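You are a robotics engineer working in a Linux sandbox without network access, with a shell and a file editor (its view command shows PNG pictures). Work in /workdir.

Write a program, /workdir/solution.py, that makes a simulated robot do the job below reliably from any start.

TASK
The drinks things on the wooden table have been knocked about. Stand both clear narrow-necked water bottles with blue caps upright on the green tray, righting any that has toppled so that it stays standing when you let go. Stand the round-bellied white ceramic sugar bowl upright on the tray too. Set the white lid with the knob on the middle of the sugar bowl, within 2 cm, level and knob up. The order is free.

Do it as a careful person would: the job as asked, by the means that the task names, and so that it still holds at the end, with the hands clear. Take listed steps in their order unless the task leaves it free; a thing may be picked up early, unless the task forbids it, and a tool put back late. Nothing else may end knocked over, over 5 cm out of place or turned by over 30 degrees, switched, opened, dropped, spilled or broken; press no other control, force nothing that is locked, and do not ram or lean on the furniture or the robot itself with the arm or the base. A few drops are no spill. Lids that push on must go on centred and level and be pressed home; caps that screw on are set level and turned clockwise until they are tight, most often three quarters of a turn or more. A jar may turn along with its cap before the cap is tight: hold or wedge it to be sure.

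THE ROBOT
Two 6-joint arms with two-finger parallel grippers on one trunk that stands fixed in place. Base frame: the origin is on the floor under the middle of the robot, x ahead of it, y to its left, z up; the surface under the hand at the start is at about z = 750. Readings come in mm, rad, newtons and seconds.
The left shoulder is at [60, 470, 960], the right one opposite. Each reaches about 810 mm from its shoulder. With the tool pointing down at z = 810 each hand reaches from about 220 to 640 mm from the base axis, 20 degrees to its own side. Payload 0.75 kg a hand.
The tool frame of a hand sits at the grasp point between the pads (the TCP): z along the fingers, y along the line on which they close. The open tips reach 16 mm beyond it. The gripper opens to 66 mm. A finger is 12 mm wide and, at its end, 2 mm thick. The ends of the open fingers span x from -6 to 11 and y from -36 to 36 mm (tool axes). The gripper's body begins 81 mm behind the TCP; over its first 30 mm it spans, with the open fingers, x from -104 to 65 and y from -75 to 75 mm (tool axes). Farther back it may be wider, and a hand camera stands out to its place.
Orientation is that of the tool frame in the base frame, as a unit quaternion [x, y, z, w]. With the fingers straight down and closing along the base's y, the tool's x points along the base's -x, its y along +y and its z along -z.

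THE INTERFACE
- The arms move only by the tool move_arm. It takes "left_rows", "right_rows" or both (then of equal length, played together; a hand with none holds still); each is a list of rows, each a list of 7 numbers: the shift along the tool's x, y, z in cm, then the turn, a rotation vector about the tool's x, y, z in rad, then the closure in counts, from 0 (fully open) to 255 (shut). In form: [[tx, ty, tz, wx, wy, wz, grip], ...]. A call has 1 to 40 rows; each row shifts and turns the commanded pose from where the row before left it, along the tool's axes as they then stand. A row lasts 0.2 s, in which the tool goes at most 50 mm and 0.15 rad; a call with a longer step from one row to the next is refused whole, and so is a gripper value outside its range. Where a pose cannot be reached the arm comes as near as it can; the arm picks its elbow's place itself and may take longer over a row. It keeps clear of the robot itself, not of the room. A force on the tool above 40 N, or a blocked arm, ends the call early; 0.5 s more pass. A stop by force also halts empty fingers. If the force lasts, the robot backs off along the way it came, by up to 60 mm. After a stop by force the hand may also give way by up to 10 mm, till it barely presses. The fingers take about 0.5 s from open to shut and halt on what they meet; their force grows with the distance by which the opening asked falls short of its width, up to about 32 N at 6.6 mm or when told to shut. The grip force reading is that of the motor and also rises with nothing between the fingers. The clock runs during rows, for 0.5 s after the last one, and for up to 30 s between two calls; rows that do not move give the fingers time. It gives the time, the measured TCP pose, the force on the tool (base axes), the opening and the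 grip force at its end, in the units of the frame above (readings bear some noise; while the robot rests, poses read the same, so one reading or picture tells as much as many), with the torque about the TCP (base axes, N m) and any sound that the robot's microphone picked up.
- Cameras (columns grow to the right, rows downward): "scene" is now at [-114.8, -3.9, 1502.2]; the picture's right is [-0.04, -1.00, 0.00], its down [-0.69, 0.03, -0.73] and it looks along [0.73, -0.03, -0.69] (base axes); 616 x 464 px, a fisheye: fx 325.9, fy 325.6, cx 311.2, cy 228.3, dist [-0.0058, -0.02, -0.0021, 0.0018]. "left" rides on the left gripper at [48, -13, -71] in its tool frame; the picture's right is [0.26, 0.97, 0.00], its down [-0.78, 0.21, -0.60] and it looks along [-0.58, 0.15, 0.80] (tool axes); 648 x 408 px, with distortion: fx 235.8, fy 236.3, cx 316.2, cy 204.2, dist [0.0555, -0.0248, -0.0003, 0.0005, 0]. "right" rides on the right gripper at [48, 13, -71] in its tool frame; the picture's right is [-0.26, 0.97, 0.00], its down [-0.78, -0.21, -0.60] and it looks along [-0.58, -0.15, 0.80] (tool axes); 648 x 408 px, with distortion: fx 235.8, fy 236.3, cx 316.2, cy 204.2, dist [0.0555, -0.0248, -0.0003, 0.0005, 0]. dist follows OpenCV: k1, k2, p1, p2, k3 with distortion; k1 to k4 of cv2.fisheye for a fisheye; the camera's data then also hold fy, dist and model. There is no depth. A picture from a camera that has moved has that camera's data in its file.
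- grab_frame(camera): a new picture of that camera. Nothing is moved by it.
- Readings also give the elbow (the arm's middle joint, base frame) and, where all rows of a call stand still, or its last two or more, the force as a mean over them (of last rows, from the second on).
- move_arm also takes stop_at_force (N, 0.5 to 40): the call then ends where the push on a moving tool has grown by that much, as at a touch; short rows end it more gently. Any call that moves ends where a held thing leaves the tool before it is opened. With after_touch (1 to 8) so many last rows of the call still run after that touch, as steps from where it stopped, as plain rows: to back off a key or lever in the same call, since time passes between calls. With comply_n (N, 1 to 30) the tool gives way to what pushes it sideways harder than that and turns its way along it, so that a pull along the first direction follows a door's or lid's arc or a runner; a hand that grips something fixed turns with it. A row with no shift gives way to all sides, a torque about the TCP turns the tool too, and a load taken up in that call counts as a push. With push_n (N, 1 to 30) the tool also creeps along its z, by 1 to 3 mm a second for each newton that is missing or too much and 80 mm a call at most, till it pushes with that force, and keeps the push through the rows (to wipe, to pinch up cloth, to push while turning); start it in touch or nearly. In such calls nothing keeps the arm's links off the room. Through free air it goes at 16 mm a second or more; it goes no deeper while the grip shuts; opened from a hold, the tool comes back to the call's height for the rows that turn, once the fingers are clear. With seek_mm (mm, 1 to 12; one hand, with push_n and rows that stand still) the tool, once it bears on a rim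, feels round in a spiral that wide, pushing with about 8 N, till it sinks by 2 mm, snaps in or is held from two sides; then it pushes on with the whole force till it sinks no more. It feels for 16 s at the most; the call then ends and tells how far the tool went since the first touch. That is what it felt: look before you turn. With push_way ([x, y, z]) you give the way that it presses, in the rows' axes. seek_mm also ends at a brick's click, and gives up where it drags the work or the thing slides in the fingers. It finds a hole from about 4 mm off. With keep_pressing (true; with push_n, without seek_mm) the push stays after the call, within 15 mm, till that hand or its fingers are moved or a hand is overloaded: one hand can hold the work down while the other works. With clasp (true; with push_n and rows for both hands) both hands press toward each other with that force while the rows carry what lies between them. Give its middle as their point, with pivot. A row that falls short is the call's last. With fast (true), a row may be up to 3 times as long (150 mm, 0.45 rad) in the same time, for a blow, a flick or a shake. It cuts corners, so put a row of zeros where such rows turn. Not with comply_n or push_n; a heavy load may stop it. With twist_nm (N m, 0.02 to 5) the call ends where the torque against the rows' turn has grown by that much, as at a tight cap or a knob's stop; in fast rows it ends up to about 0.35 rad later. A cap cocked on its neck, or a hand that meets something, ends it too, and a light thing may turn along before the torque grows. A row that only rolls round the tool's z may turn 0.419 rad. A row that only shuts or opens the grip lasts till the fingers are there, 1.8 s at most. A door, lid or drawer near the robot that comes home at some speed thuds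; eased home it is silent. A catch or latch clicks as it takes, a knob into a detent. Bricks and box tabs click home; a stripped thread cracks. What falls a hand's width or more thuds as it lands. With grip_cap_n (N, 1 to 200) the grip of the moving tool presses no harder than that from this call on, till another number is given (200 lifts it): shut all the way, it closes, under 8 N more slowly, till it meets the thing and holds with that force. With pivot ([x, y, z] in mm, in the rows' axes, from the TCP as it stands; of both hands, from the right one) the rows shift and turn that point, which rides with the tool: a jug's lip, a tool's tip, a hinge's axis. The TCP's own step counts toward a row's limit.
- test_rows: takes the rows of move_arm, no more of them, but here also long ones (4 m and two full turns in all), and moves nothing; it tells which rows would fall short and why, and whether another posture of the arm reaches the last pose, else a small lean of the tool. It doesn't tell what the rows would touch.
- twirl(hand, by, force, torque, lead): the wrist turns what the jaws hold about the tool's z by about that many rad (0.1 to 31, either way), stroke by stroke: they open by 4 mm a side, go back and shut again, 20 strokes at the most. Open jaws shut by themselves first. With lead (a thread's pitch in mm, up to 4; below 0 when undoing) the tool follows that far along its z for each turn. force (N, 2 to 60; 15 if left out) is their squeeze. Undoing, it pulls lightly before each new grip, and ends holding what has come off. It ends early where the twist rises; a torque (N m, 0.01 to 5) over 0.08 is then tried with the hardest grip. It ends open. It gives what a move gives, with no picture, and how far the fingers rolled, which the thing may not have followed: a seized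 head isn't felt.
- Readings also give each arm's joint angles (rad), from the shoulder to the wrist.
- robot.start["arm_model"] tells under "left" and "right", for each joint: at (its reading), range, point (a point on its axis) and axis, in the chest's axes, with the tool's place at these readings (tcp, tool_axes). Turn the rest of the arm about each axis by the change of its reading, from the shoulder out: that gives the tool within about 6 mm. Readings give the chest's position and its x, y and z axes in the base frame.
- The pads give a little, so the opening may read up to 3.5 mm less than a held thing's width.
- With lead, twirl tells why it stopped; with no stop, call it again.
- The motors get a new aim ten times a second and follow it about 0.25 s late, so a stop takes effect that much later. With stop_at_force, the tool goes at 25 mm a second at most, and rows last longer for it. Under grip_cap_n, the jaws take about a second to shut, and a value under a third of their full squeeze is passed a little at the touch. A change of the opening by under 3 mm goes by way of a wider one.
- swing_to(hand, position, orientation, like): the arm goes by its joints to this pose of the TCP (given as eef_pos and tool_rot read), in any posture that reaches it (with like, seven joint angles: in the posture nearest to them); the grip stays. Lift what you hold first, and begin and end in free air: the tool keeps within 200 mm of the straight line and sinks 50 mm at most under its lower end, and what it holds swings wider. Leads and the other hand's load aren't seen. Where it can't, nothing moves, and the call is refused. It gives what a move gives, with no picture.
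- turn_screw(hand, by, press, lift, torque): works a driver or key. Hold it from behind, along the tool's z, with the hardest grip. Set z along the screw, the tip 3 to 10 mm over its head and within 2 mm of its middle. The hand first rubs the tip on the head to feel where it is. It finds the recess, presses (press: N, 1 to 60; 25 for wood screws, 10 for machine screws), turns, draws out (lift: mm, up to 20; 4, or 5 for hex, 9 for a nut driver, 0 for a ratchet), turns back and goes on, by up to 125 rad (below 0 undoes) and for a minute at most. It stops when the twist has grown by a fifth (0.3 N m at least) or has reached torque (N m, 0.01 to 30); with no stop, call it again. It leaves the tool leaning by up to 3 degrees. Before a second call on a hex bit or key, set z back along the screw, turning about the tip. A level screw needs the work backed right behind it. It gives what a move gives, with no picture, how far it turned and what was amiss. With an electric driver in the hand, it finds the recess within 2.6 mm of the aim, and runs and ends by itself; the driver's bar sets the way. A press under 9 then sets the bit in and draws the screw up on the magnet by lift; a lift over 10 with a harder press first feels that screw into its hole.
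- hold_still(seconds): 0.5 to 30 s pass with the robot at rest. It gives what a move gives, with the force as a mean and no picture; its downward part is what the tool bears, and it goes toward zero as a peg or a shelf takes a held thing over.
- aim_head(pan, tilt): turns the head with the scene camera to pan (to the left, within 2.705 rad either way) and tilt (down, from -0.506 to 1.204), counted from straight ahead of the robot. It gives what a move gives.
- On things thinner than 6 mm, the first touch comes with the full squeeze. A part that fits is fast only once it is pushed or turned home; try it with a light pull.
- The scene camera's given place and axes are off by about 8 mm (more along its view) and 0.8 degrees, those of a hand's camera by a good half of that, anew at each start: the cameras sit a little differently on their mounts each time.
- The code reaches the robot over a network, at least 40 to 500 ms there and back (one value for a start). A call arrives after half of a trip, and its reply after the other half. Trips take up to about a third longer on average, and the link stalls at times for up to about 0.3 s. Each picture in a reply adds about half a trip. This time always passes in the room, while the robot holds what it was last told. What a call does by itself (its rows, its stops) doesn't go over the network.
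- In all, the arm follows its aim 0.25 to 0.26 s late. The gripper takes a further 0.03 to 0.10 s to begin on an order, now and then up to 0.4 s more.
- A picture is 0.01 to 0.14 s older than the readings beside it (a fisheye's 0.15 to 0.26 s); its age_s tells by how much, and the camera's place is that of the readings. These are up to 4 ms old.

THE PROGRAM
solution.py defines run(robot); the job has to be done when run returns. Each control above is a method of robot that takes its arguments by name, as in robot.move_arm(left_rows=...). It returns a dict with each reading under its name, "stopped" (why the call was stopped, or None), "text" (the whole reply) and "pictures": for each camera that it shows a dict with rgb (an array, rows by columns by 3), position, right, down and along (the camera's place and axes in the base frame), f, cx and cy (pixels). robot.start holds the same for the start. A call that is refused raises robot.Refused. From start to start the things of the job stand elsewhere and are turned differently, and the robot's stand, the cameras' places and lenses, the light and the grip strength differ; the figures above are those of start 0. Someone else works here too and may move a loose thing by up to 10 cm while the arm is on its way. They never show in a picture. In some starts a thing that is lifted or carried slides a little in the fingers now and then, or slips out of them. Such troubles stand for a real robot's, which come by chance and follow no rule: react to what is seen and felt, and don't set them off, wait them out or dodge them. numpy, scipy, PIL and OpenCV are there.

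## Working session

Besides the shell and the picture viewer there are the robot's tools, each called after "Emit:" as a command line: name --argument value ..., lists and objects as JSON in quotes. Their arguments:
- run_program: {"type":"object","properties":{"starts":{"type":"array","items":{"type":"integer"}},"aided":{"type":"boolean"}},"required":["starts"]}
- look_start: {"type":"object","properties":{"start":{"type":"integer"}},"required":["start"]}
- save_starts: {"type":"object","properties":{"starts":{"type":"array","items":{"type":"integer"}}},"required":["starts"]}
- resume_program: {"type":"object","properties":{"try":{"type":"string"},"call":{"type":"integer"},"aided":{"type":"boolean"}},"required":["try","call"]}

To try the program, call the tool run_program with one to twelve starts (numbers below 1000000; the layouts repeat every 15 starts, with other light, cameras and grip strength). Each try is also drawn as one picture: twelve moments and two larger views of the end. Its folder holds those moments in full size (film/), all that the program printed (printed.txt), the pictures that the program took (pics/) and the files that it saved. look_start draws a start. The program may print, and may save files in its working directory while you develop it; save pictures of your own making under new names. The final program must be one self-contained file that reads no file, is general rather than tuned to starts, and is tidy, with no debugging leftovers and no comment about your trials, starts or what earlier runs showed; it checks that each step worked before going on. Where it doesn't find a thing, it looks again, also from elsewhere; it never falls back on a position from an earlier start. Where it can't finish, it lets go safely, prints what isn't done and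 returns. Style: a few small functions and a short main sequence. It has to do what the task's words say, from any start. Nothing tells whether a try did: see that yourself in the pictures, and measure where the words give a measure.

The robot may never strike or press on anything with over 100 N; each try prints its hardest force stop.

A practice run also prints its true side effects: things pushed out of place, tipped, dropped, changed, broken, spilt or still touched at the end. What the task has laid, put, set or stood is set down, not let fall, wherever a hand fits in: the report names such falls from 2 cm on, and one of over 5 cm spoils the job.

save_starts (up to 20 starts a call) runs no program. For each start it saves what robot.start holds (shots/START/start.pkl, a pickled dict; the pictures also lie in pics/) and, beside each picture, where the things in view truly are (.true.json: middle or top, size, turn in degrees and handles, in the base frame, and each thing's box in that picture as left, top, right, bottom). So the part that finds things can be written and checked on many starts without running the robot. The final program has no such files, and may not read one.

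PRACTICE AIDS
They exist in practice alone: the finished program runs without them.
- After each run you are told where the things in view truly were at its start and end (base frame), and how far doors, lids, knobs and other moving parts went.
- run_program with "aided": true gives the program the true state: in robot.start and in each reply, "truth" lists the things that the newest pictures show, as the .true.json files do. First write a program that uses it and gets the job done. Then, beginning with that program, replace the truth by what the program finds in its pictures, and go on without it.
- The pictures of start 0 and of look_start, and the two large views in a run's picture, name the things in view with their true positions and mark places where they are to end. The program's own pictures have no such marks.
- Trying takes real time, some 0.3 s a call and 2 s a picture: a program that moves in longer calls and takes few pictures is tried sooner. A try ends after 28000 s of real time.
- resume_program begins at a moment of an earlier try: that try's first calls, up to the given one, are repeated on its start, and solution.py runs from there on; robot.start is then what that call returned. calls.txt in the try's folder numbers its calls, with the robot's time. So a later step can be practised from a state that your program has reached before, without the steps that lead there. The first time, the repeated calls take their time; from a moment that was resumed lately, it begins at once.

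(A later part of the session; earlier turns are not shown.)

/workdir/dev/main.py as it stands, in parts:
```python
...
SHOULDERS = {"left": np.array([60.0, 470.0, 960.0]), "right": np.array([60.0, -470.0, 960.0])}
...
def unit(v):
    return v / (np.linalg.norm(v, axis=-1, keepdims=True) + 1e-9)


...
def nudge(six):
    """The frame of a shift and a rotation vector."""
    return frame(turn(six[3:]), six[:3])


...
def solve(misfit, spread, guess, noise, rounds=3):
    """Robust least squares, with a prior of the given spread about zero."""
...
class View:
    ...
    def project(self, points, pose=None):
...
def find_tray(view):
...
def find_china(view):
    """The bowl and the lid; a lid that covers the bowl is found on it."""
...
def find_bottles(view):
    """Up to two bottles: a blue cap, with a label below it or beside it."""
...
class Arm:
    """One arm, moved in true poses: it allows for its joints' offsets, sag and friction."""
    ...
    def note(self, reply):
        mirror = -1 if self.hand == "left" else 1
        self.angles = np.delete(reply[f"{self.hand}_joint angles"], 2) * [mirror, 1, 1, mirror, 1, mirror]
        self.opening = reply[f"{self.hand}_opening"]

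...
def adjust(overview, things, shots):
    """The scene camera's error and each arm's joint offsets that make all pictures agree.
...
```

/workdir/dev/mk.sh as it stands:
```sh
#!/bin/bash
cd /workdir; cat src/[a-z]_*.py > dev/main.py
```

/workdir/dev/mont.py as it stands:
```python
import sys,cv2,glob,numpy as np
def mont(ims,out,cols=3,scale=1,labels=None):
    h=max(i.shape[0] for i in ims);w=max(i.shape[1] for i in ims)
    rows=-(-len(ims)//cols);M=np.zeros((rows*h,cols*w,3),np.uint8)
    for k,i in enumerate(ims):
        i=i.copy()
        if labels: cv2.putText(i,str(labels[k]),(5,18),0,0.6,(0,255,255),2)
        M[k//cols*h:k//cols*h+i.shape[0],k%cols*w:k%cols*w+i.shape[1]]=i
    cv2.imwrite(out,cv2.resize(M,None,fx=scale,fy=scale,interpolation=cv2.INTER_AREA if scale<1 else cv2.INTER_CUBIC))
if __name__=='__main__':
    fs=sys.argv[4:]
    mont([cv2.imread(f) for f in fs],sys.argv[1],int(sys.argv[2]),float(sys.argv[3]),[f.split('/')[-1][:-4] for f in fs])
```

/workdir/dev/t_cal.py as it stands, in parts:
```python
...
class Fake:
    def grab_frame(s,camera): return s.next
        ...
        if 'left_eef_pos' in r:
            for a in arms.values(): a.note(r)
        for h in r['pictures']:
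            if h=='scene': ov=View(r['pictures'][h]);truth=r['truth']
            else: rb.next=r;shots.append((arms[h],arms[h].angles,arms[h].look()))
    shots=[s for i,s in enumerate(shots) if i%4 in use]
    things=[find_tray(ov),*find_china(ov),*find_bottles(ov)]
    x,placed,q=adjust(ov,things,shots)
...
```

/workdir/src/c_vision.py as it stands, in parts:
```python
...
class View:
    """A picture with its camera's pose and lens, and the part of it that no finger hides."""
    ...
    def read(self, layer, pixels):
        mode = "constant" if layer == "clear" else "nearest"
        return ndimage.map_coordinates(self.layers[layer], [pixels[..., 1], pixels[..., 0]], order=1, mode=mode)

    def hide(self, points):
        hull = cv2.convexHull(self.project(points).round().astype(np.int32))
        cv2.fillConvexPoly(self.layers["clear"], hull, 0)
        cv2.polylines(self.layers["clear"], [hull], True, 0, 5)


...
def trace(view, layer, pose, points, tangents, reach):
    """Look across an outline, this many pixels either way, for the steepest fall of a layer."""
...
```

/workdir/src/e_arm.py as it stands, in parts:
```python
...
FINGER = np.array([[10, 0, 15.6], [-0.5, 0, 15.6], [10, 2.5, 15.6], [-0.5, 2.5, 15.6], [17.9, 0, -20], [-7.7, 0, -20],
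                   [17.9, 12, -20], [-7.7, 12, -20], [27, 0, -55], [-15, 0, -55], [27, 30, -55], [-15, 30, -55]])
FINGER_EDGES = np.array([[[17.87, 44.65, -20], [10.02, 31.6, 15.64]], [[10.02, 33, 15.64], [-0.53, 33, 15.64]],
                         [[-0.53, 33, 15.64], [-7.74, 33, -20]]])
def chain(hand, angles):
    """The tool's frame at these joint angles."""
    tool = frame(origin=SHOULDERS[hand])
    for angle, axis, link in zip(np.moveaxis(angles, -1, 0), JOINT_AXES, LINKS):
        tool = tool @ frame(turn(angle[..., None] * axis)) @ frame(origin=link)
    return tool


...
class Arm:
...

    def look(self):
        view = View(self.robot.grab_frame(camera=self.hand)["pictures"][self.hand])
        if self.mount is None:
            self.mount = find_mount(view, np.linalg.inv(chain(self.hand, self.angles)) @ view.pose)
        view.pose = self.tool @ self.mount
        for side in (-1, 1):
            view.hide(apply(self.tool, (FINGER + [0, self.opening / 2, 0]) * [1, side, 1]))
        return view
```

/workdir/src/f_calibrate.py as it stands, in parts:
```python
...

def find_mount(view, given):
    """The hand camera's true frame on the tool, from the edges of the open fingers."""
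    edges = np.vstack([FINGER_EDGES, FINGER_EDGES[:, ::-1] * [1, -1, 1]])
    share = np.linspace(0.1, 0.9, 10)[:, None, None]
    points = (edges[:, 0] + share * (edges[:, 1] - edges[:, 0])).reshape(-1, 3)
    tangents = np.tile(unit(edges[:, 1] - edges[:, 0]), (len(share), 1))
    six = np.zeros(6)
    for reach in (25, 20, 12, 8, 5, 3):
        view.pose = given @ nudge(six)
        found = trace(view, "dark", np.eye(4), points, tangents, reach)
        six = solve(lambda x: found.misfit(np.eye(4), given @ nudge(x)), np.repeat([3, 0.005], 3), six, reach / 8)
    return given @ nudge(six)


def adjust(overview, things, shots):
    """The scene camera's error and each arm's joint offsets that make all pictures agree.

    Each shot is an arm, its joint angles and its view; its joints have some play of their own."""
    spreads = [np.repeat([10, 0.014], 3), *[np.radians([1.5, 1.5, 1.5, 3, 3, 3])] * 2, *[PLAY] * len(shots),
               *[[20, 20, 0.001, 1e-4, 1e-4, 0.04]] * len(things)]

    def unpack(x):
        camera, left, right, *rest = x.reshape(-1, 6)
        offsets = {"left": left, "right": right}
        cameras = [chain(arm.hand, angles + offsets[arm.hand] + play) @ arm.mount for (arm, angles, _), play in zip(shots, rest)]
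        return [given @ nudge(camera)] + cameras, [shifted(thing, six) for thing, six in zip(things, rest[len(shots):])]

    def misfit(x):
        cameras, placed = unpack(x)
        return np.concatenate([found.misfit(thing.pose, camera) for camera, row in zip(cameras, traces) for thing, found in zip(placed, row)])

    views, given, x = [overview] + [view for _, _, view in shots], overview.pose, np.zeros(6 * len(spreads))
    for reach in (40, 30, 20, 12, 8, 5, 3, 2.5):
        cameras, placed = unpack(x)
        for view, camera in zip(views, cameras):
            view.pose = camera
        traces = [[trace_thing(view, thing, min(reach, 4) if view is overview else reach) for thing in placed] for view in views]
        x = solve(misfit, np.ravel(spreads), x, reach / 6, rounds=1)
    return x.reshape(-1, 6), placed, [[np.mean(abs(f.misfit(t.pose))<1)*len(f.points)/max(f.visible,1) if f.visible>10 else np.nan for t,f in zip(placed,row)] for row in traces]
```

View /workdir/v/a.png

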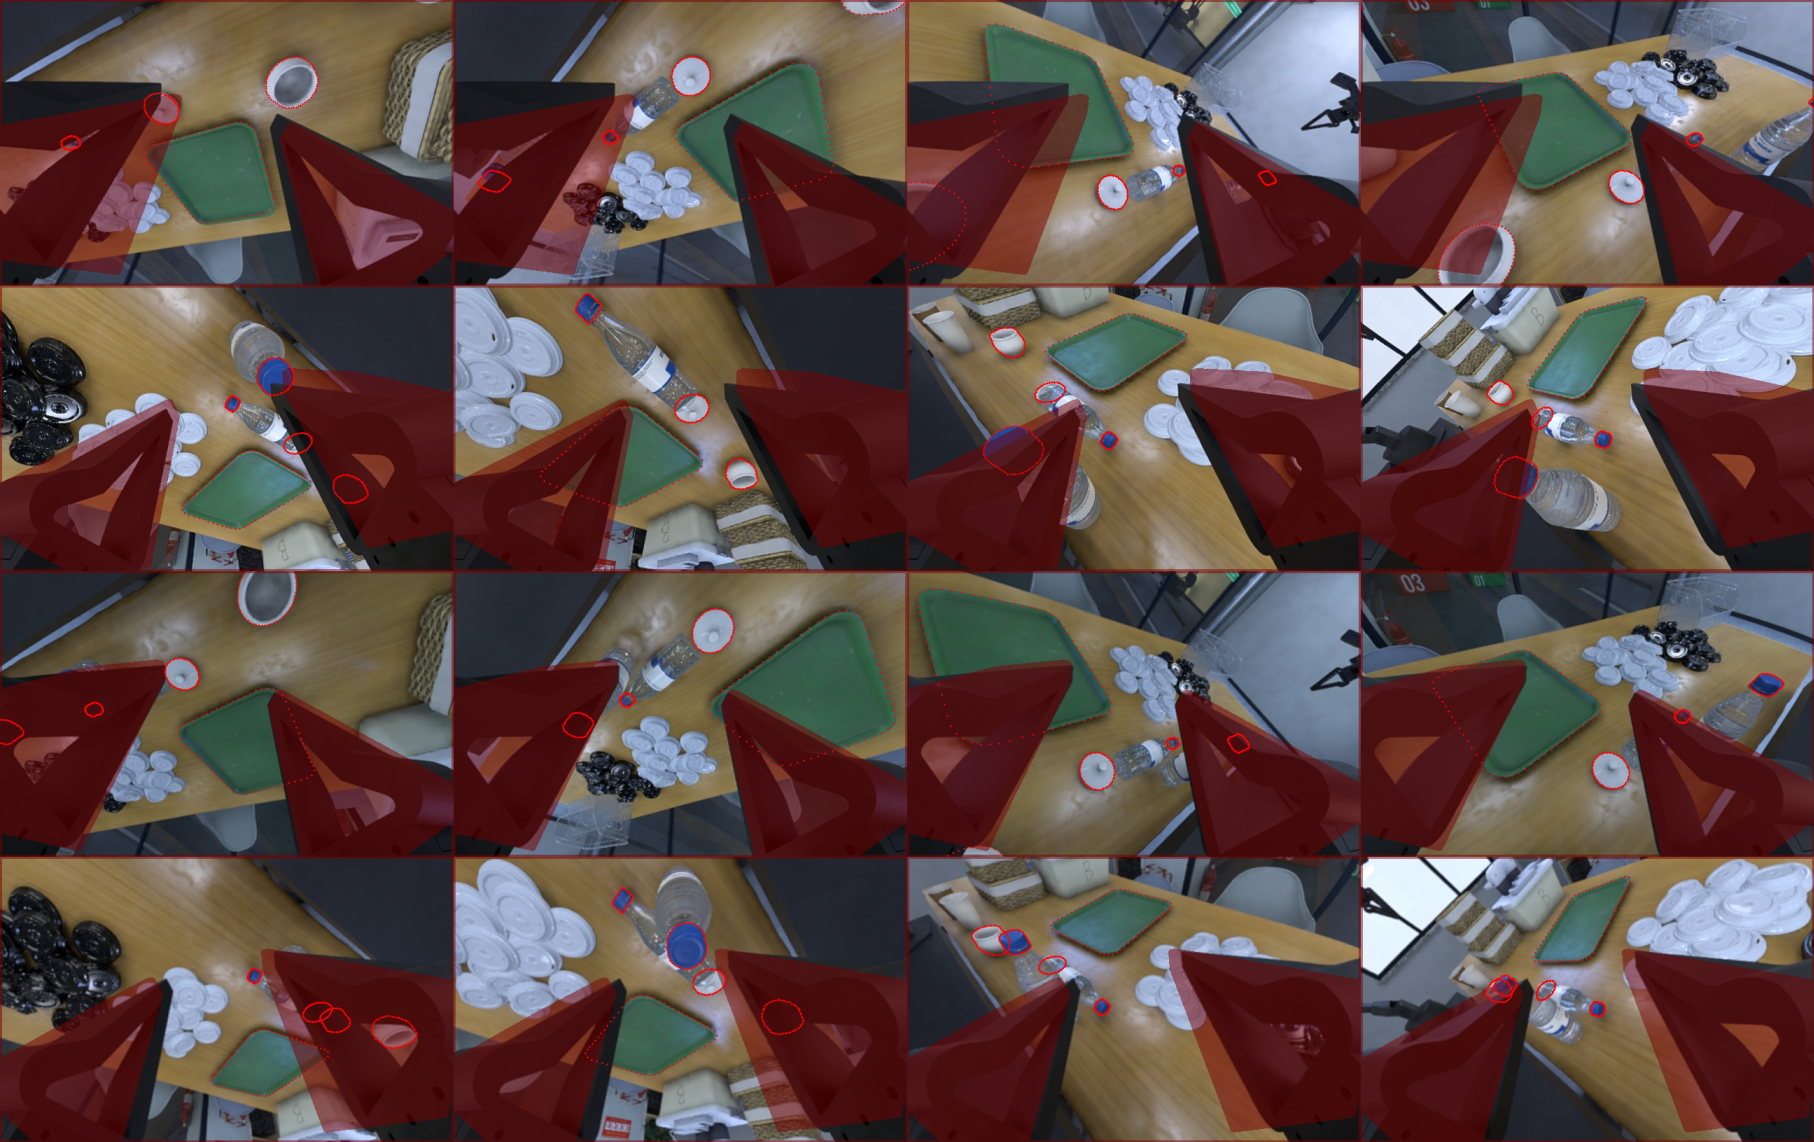

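```bash
cd /workdir && python - <<'E'
s=open('src/f_calibrate.py').read()
a=s.index('def find_mount');b=s.index('def adjust')
s=s[:a]+'''def find_mount(views, given):
    """The hand camera's true frame on the tool, from the edges of the open fingers."""
    edges = np.vstack([FINGER_EDGES[:, ::-1], FINGER_EDGES * [1, -1, 1]])
    share = np.linspace(0.1, 0.9, 8)[:, None, None]
    points = (edges[:, 0] + share * (edges[:, 1] - edges[:, 0])).reshape(-1, 3)
    tangents = np.tile(unit(edges[:, 1] - edges[:, 0]), (len(share), 1))
    view, six = View(views[0].picture), np.zeros(6)
    view.layers["dark"] = np.mean([other.layers["dark"] for other in views], 0)
    for reach in (35, 25, 20, 12, 8, 5, 3):
        view.pose = given @ nudge(six)
        found = trace(view, "dark", np.eye(4), points, tangents, reach)
        six = solve(lambda x: found.misfit(np.eye(4), given @ nudge(x)), np.repeat([3, 0.005], 3), six, reach / 8)
    print(six * [1, 1, 1, 57, 57, 57], len(found.points), np.median(abs(found.misfit(np.eye(4), given @ nudge(six)))).round(2), given[:3, 3])
    return given @ nudge(six)


'''+s[b:]
open('src/f_calibrate.py','w').write(s)
s=open('src/e_arm.py').read()
a=s.index('    def look(self)')
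s=s[:a]+'''    def snap(self):
        return View(self.robot.grab_frame(camera=self.hand)["pictures"][self.hand])

    def place_view(self, view, angles):
        """Give a view its true pose, and hide the fingers in it."""
        view.pose = self.mount
        for side in (-1, 1):
            view.hide((FINGER + [0, self.opening / 2, 0]) * [1, side, 1])
        view.pose = chain(self.hand, angles + self.offsets) @ self.mount
        return view

    def look(self):
        return self.place_view(self.snap(), self.angles)


'''
open('src/e_arm.py','w').write(s)
s=open('dev/t_cal.py').read()
s=s.replace('arms[h].look()','arms[h].snap()')
s=s.replace('''    things=[find''','''    for a in arms.values():
        S=[s for s in shots if s[0] is a]
        a.mount=find_mount([s[2] for s in S],np.linalg.inv(chain(a.hand,S[0][1]))@S[0][2].pose)
        for _,q,v in S: a.place_view(v,q)
    things=[find''')
open('dev/t_cal.py','w').write(s)
E
dev/mk.sh; python dev/t_cal.py 0123
```

```text
[ 1.7  3.   6.7  0.  -0.1  0.3] 48 0.17 [ 47.6 -13.6 -71. ]
[ 1.3 -5.3  4.   0.3  0.1  0.8] 48 0.18 [ 47.9  12.7 -71.9]
005_start1 [-1.5 -1.   1.5  3.2 -1.5 -2.3] [-0.3  0.2 -0.1  1.9  0.6  0.9] err [-5.  3.] [-3.  3.] [-4.  3.] [-4.  3.] q [10.  10.   9.   8.8  9.9  7.   8.6  8.5  8.5] 3
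[ 4.7 -0.6  0.6  0.2  0.1 -0.3] 48 0.17 [ 48.2 -13.2 -71. ]
[ 0.5 -0.1 -4.1 -0.   0.1  0.3] 48 0.13 [ 48.3  12.6 -71.1]
005_start10 [-1.3 -0.1  0.4  0.9 -2.8  1.1] [ 0.1  0.8 -0.3 -2.1  1.6 -0.1] err [ 1. -7.] [ 4. -4.] [ 2. -4.] [-0. -3.] q [ 9.9 10.   9.1  9.9  9.3 10.   8.6  9.1  7.2] 4
[-2.6  2.9  5.5  0.1 -0.1 -0.4] 48 0.15 [ 48.3 -12.3 -70.9]
[-0.7 -0.4  9.1 -0.   0.1  0.3] 48 0.2 [ 48.2  12.8 -71.5]
005_start11 [ 0.4 -0.9  1.4 -1.7 -0.6 -1.1] [ 0.3 -0.   0.4  0.1 -0.4 -0.1] err [-7.  2.] [-5. -1.] [-4.  1.] [-3.  2.] q [10.  10.   9.6  9.9 10.   8.4  9.2  7.9  8.1] 3
[-6.5 -0.1 -7.8  0.2 -0.1 -0.2] 48 0.23 [ 48.3 -11.5 -70.4]
[-5.1  2.3 -4.6  0.1 -0.1  0.2] 48 0.19 [ 48.4  13.3 -71.9]
005_start12 [ 1.1 -0.   0.3 -2.1  2.1 -0.6] [-0.7 -0.1  0.7  1.4  1.5 -4.6] err [-8. -2.] [-5. -3.] [-6. -2.] [-7. -2.] q [10.  10.   9.8  9.7  9.8  8.   6.9  5.3  7.6] 3
[ 4.2 -0.6 -3.5  0.2  0.1 -0.2] 48 0.18 [ 49.1 -13.5 -70.5]
[ 3.5  0.7 10.8 -0.1  0.1  0.4] 47 0.23 [ 48.5  12.6 -71. ]
005_start3 [ 0.6 -0.9  1.8 -3.  -1.6  1. ] [-0.6 -0.   0.2  1.3  0.8 -2. ] err [-4. -1.] [-2. -0.] [-3.  0.] [-3.  1.] q [ 9.6 10.   9.3  9.9  8.9  9.1  9.5  9.   8.8] 4
[ 1.  -2.1  0.8  0.2 -0.  -0.2] 48 0.2 [ 48.3 -11.8 -70.9]
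[-0.4  0.9 -4.7  0.1 -0.   0.6] 48 0.14 [ 48.3  13.3 -71.5]
005_start4 [ 1.5 -0.2  0.7 -1.5  1.   4. ] [ 0.5  1.  -1.1  0.5 -0.3  2.5] err [-4.  9.] [-3.  5.] [-1.  7.] [ 8. 33.] q [ 7.8 10.   9.1  9.2  9.2  6.7  8.8  6.5  6.7] 3
[ 0.8  6.6  2.1  0.   0.  -0.2] 48 0.2 [ 49.9 -12.  -70.2]
[ 0.4  0.9 -7.4  0.   0.1  0.2] 48 0.16 [ 48.4  13.4 -71.3]
005_start6 [ 0.5 -1.5  1.9 -1.9 -1.1 -3.1] [ 0.   0.4 -0.7  0.8  1.5 -0.7] err [-6.  3.] [-6.  1.] [-5.  2.] [-3.  3.] q [9.7 9.9 9.5 8.6 9.8 8.6 8.7 9.2 8.5] 3
[ 1.   1.5 -4.3  0.1 -0.  -0.1] 48 0.09 [ 48.2 -12.  -70.9]
[-0.6  0.9 -3.4 -0.   0.   0.3] 48 0.15 [ 48.4  13.5 -71.6]
005_start9 [ 0.5 -1.2  1.3 -1.  -1.1 -1.7] [ 0.9  0.9 -0.8 -1.8 -0.5  2.1] err [-2.  6.] [-1.  3.] [0. 4.] [ -77. -187.] q [ 9.4  9.9  9.2  9.2  9.9 10.   9.4  7.2  7.9] 4
```

View /workdir/v/a.png

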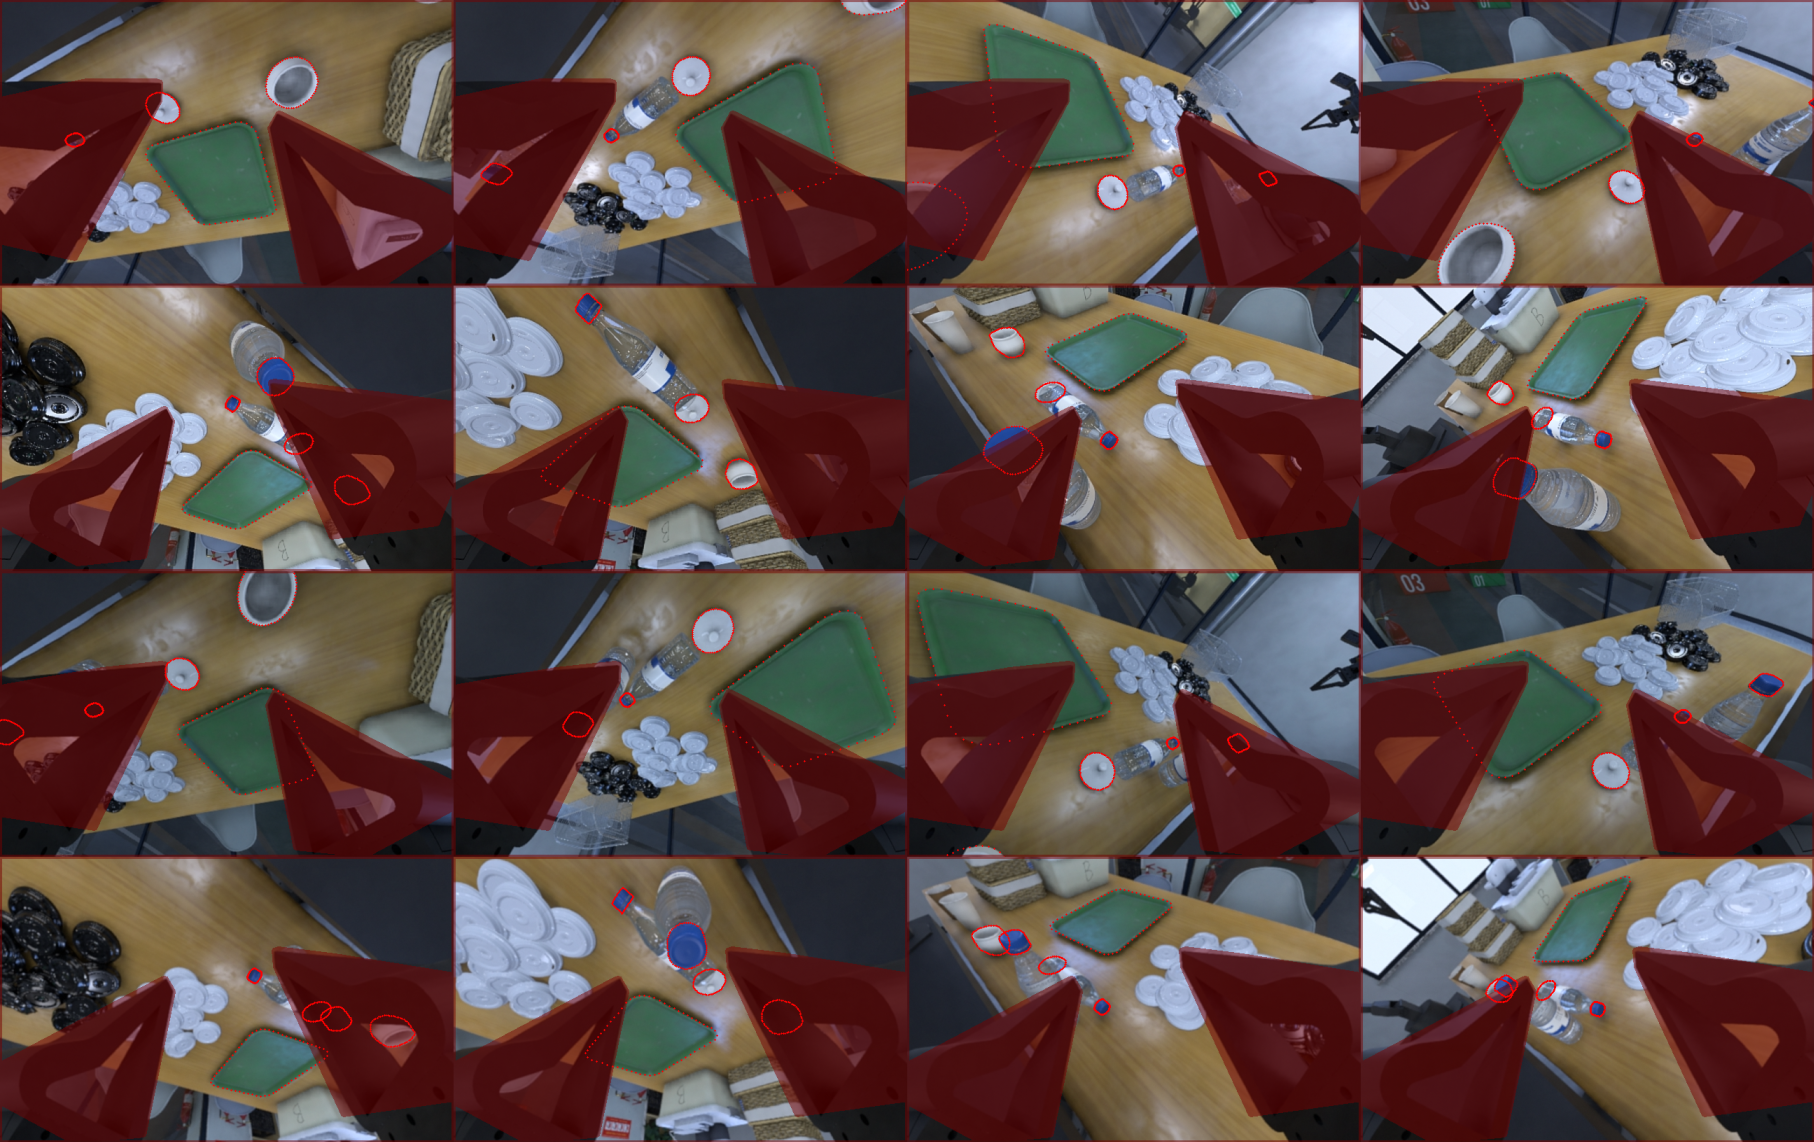

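```bash
cd /workdir && sed -i '/print(six \* /d' src/f_calibrate.py && dev/mk.sh; python dev/t_cal.py 012;echo; python dev/t_cal.py 013
```

```text
005_start1 [-1.4 -1.   1.5  3.1 -1.4 -2.3] [-0.3  0.2 -0.2  1.9  0.6  0.8] err [-5.  3.] [-3.  3.] [-3.  3.] [-3.  3.] q [10.  10.   9.1  8.8  7.   8.6  8.5] 4
005_start10 [-1.2 -0.3  0.6  1.  -2.9  0.9] [ 0.   0.9 -0.6 -2.1  1.6 -0.3] err [ 1. -6.] [ 4. -3.] [ 2. -3.] [ 0. -2.] q [ 9.9 10.   9.1  9.9 10.   8.6  9.2] 4
005_start11 [ 0.5 -0.8  1.3 -1.7 -0.5 -0.9] [ 0.2  0.   0.3  0.1 -0.4 -0.2] err [-6.  2.] [-4. -0.] [-3.  1.] [-2.  2.] q [10.  10.   9.6  9.9  8.4  9.2  7.9] 3
005_start12 [ 1.6 -0.1  0.2 -2.2  2.2  0.1] [-0.6  0.1  0.4  1.4  1.5 -4.4] err [-7. -1.] [-3. -2.] [-5. -0.] [-7. -0.] q [10.  10.   9.8  9.3  8.   6.8  7.3] 4
005_start3 [ 0.7 -1.   1.8 -2.9 -1.7  0.9] [-0.8  0.2 -0.2  1.3  1.  -2.3] err [-4. -0.] [-1.  0.] [-2.  1.] [-1.  1.] q [ 9.6 10.   9.3  9.9  9.1  9.5  9. ] 3
005_start4 [ 1.2 -0.7  1.4 -1.6  0.7  3.7] [ 0.6  0.3 -0.2  0.5 -0.7  2.8] err [-7.  7.] [-7.  4.] [-5.  6.] [0. 6.] q [ 9.8 10.   9.1 10.   8.2  8.8  8. ] 3
005_start6 [ 0.6 -1.5  2.  -2.  -1.1 -3. ] [-0.   0.3 -0.7  0.8  1.4 -0.8] err [-6.  3.] [-6.  1.] [-4.  2.] [-3.  3.] q [9.7 9.9 9.5 8.6 8.6 8.7 9.2] 3
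005_start9 [ 0.6 -1.7  1.9 -1.1 -1.5 -1.6] [ 1.   0.9 -0.8 -1.7 -0.6  2. ] err [-4.  7.] [-3.  4.] [-1.  5.] [ -78. -187.] q [ 9.4  9.9  9.2  9.  10.   9.4  7.2] 3

005_start1 [-1.5 -0.9  1.4  3.2 -1.4 -2.3] [-0.3  0.   0.   1.9  0.5  0.9] err [-5.  2.] [-3.  2.] [-3.  3.] [-4.  2.] q [10.  10.   9.1  9.8  7.1  8.6  8.5] 3
005_start10 [-1.  -0.1  0.4  0.8 -2.8  1.3] [ 0.2  0.8 -0.5 -2.2  1.4  0. ] err [ 2. -7.] [ 5. -3.] [ 3. -3.] [-0. -2.] q [ 9.9 10.   9.1  9.3 10.   8.6  7.3] 3
005_start11 [ 0.3 -1.   1.5 -1.6 -0.6 -1.4] [ 0.5  0.   0.4 -0.  -0.5 -0.1] err [-8.  4.] [-6. -1.] [-4.  2.] [-3.  3.] q [10.  10.   9.6 10.   8.4  9.2  8. ] 3
005_start12 [ 0.4 -0.3  0.7 -1.6  1.9 -1.8] [-0.5 -0.   0.7  1.2  1.5 -4.8] err [-11.   0.] [-9. -5.] [-8. -2.] [-8. -2.] q [10.  10.   9.7  9.9  8.1  6.8  7.6] 3
005_start3 [ 0.5 -0.8  1.6 -2.8 -1.5  0.9] [-0.3 -0.4  0.5  1.1  0.7 -1.7] err [-5. -3.] [-2. -1.] [-3. -1.] [-5. -0.] q [ 9.6 10.   9.3  8.9  9.1  9.5  8.8] 3
005_start4 [ 1.2 -0.9  1.7 -1.5  0.6  3.6] [ 0.6  0.5 -0.5  0.5 -0.6  2.5] err [-7.  9.] [-7.  5.] [-5.  6.] [-9. 15.] q [9.4 9.9 9.1 9.1 7.4 8.8 6.7] 3
005_start6 [ 0.5 -1.4  1.8 -1.9 -1.1 -3.1] [ 0.   0.3 -0.5  0.7  1.3 -0.7] err [-6.  3.] [-6.  1.] [-4.  2.] [-3.  3.] q [9.7 9.9 9.5 9.8 8.7 8.7 8.5] 3
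005_start9 [ 0.5 -1.   1.1 -1.  -1.1 -1.6] [ 1.   0.8 -0.6 -1.9 -0.6  2.2] err [-2.  5.] [-0.  2.] [0. 3.] [ -78. -187.] q [ 9.4 10.   9.2  9.9 10.   9.4  7.9] 3
```

```bash
cd /workdir && cat > dev/load.py <<'E'
import sys,pickle,glob,time,warnings; sys.path.insert(0,'/workdir/dev'); warnings.simplefilter('ignore')
from main import *
from mont import mont
np.set_printoptions(precision=1,suppress=True,linewidth=200)
class Fake:
    def grab_frame(s,camera): return s.next
def load(f):
    log=pickle.load(open(f,'rb'));rb=Fake();rb.start=log[0]
    arms={h:Arm(rb,h) for h in SHOULDERS};shots=[]
    for r in log[1:]:
        if 'left_eef_pos' in r:
            for a in arms.values(): a.note(r)
        for h in r['pictures']:
            if h=='scene': ov=View(r['pictures'][h]);truth=r['truth']
            else: rb.next=r;shots.append((arms[h],arms[h].angles,arms[h].snap()))
    for a in arms.values():
        S=[s for s in shots if s[0] is a]
        a.mount=find_mount([s[2] for s in S],np.linalg.inv(chain(a.hand,S[0][1]))@S[0][2].pose)
        for _,q,v in S: a.place_view(v,q)
    things=[find_tray(ov),*find_china(ov),*find_bottles(ov)]
    adjust(ov,things,shots)
    return ov,shots,arms,truth
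E
cat > dev/t_deck.py <<'E'
from load import *
ov,shots,arms,truth=load('runs/005_start11/log.pkl')
ims=[]
for v in [ov]+[shots[i][2] for i in (4,6,7,2,3)]:
    im=v.picture['rgb'][...,::-1].copy();im=np.clip(im*1.6,0,255).astype(np.uint8)
    for (x,z),c in {(200,750):(0,0,255),(165,833):(0,255,0),(183,790):(255,0,255)}.items():
        P=np.c_[np.full(60,x),np.linspace(-550,550,60),np.full(60,z)]
        for p in v.project(P): cv2.circle(im,tuple(p.round().astype(int)),1,c,-1)
    ims.append(im)
mont(ims,'v/a.png',3,.9)
E
python dev/t_deck.py
```

```text
(no output)
```

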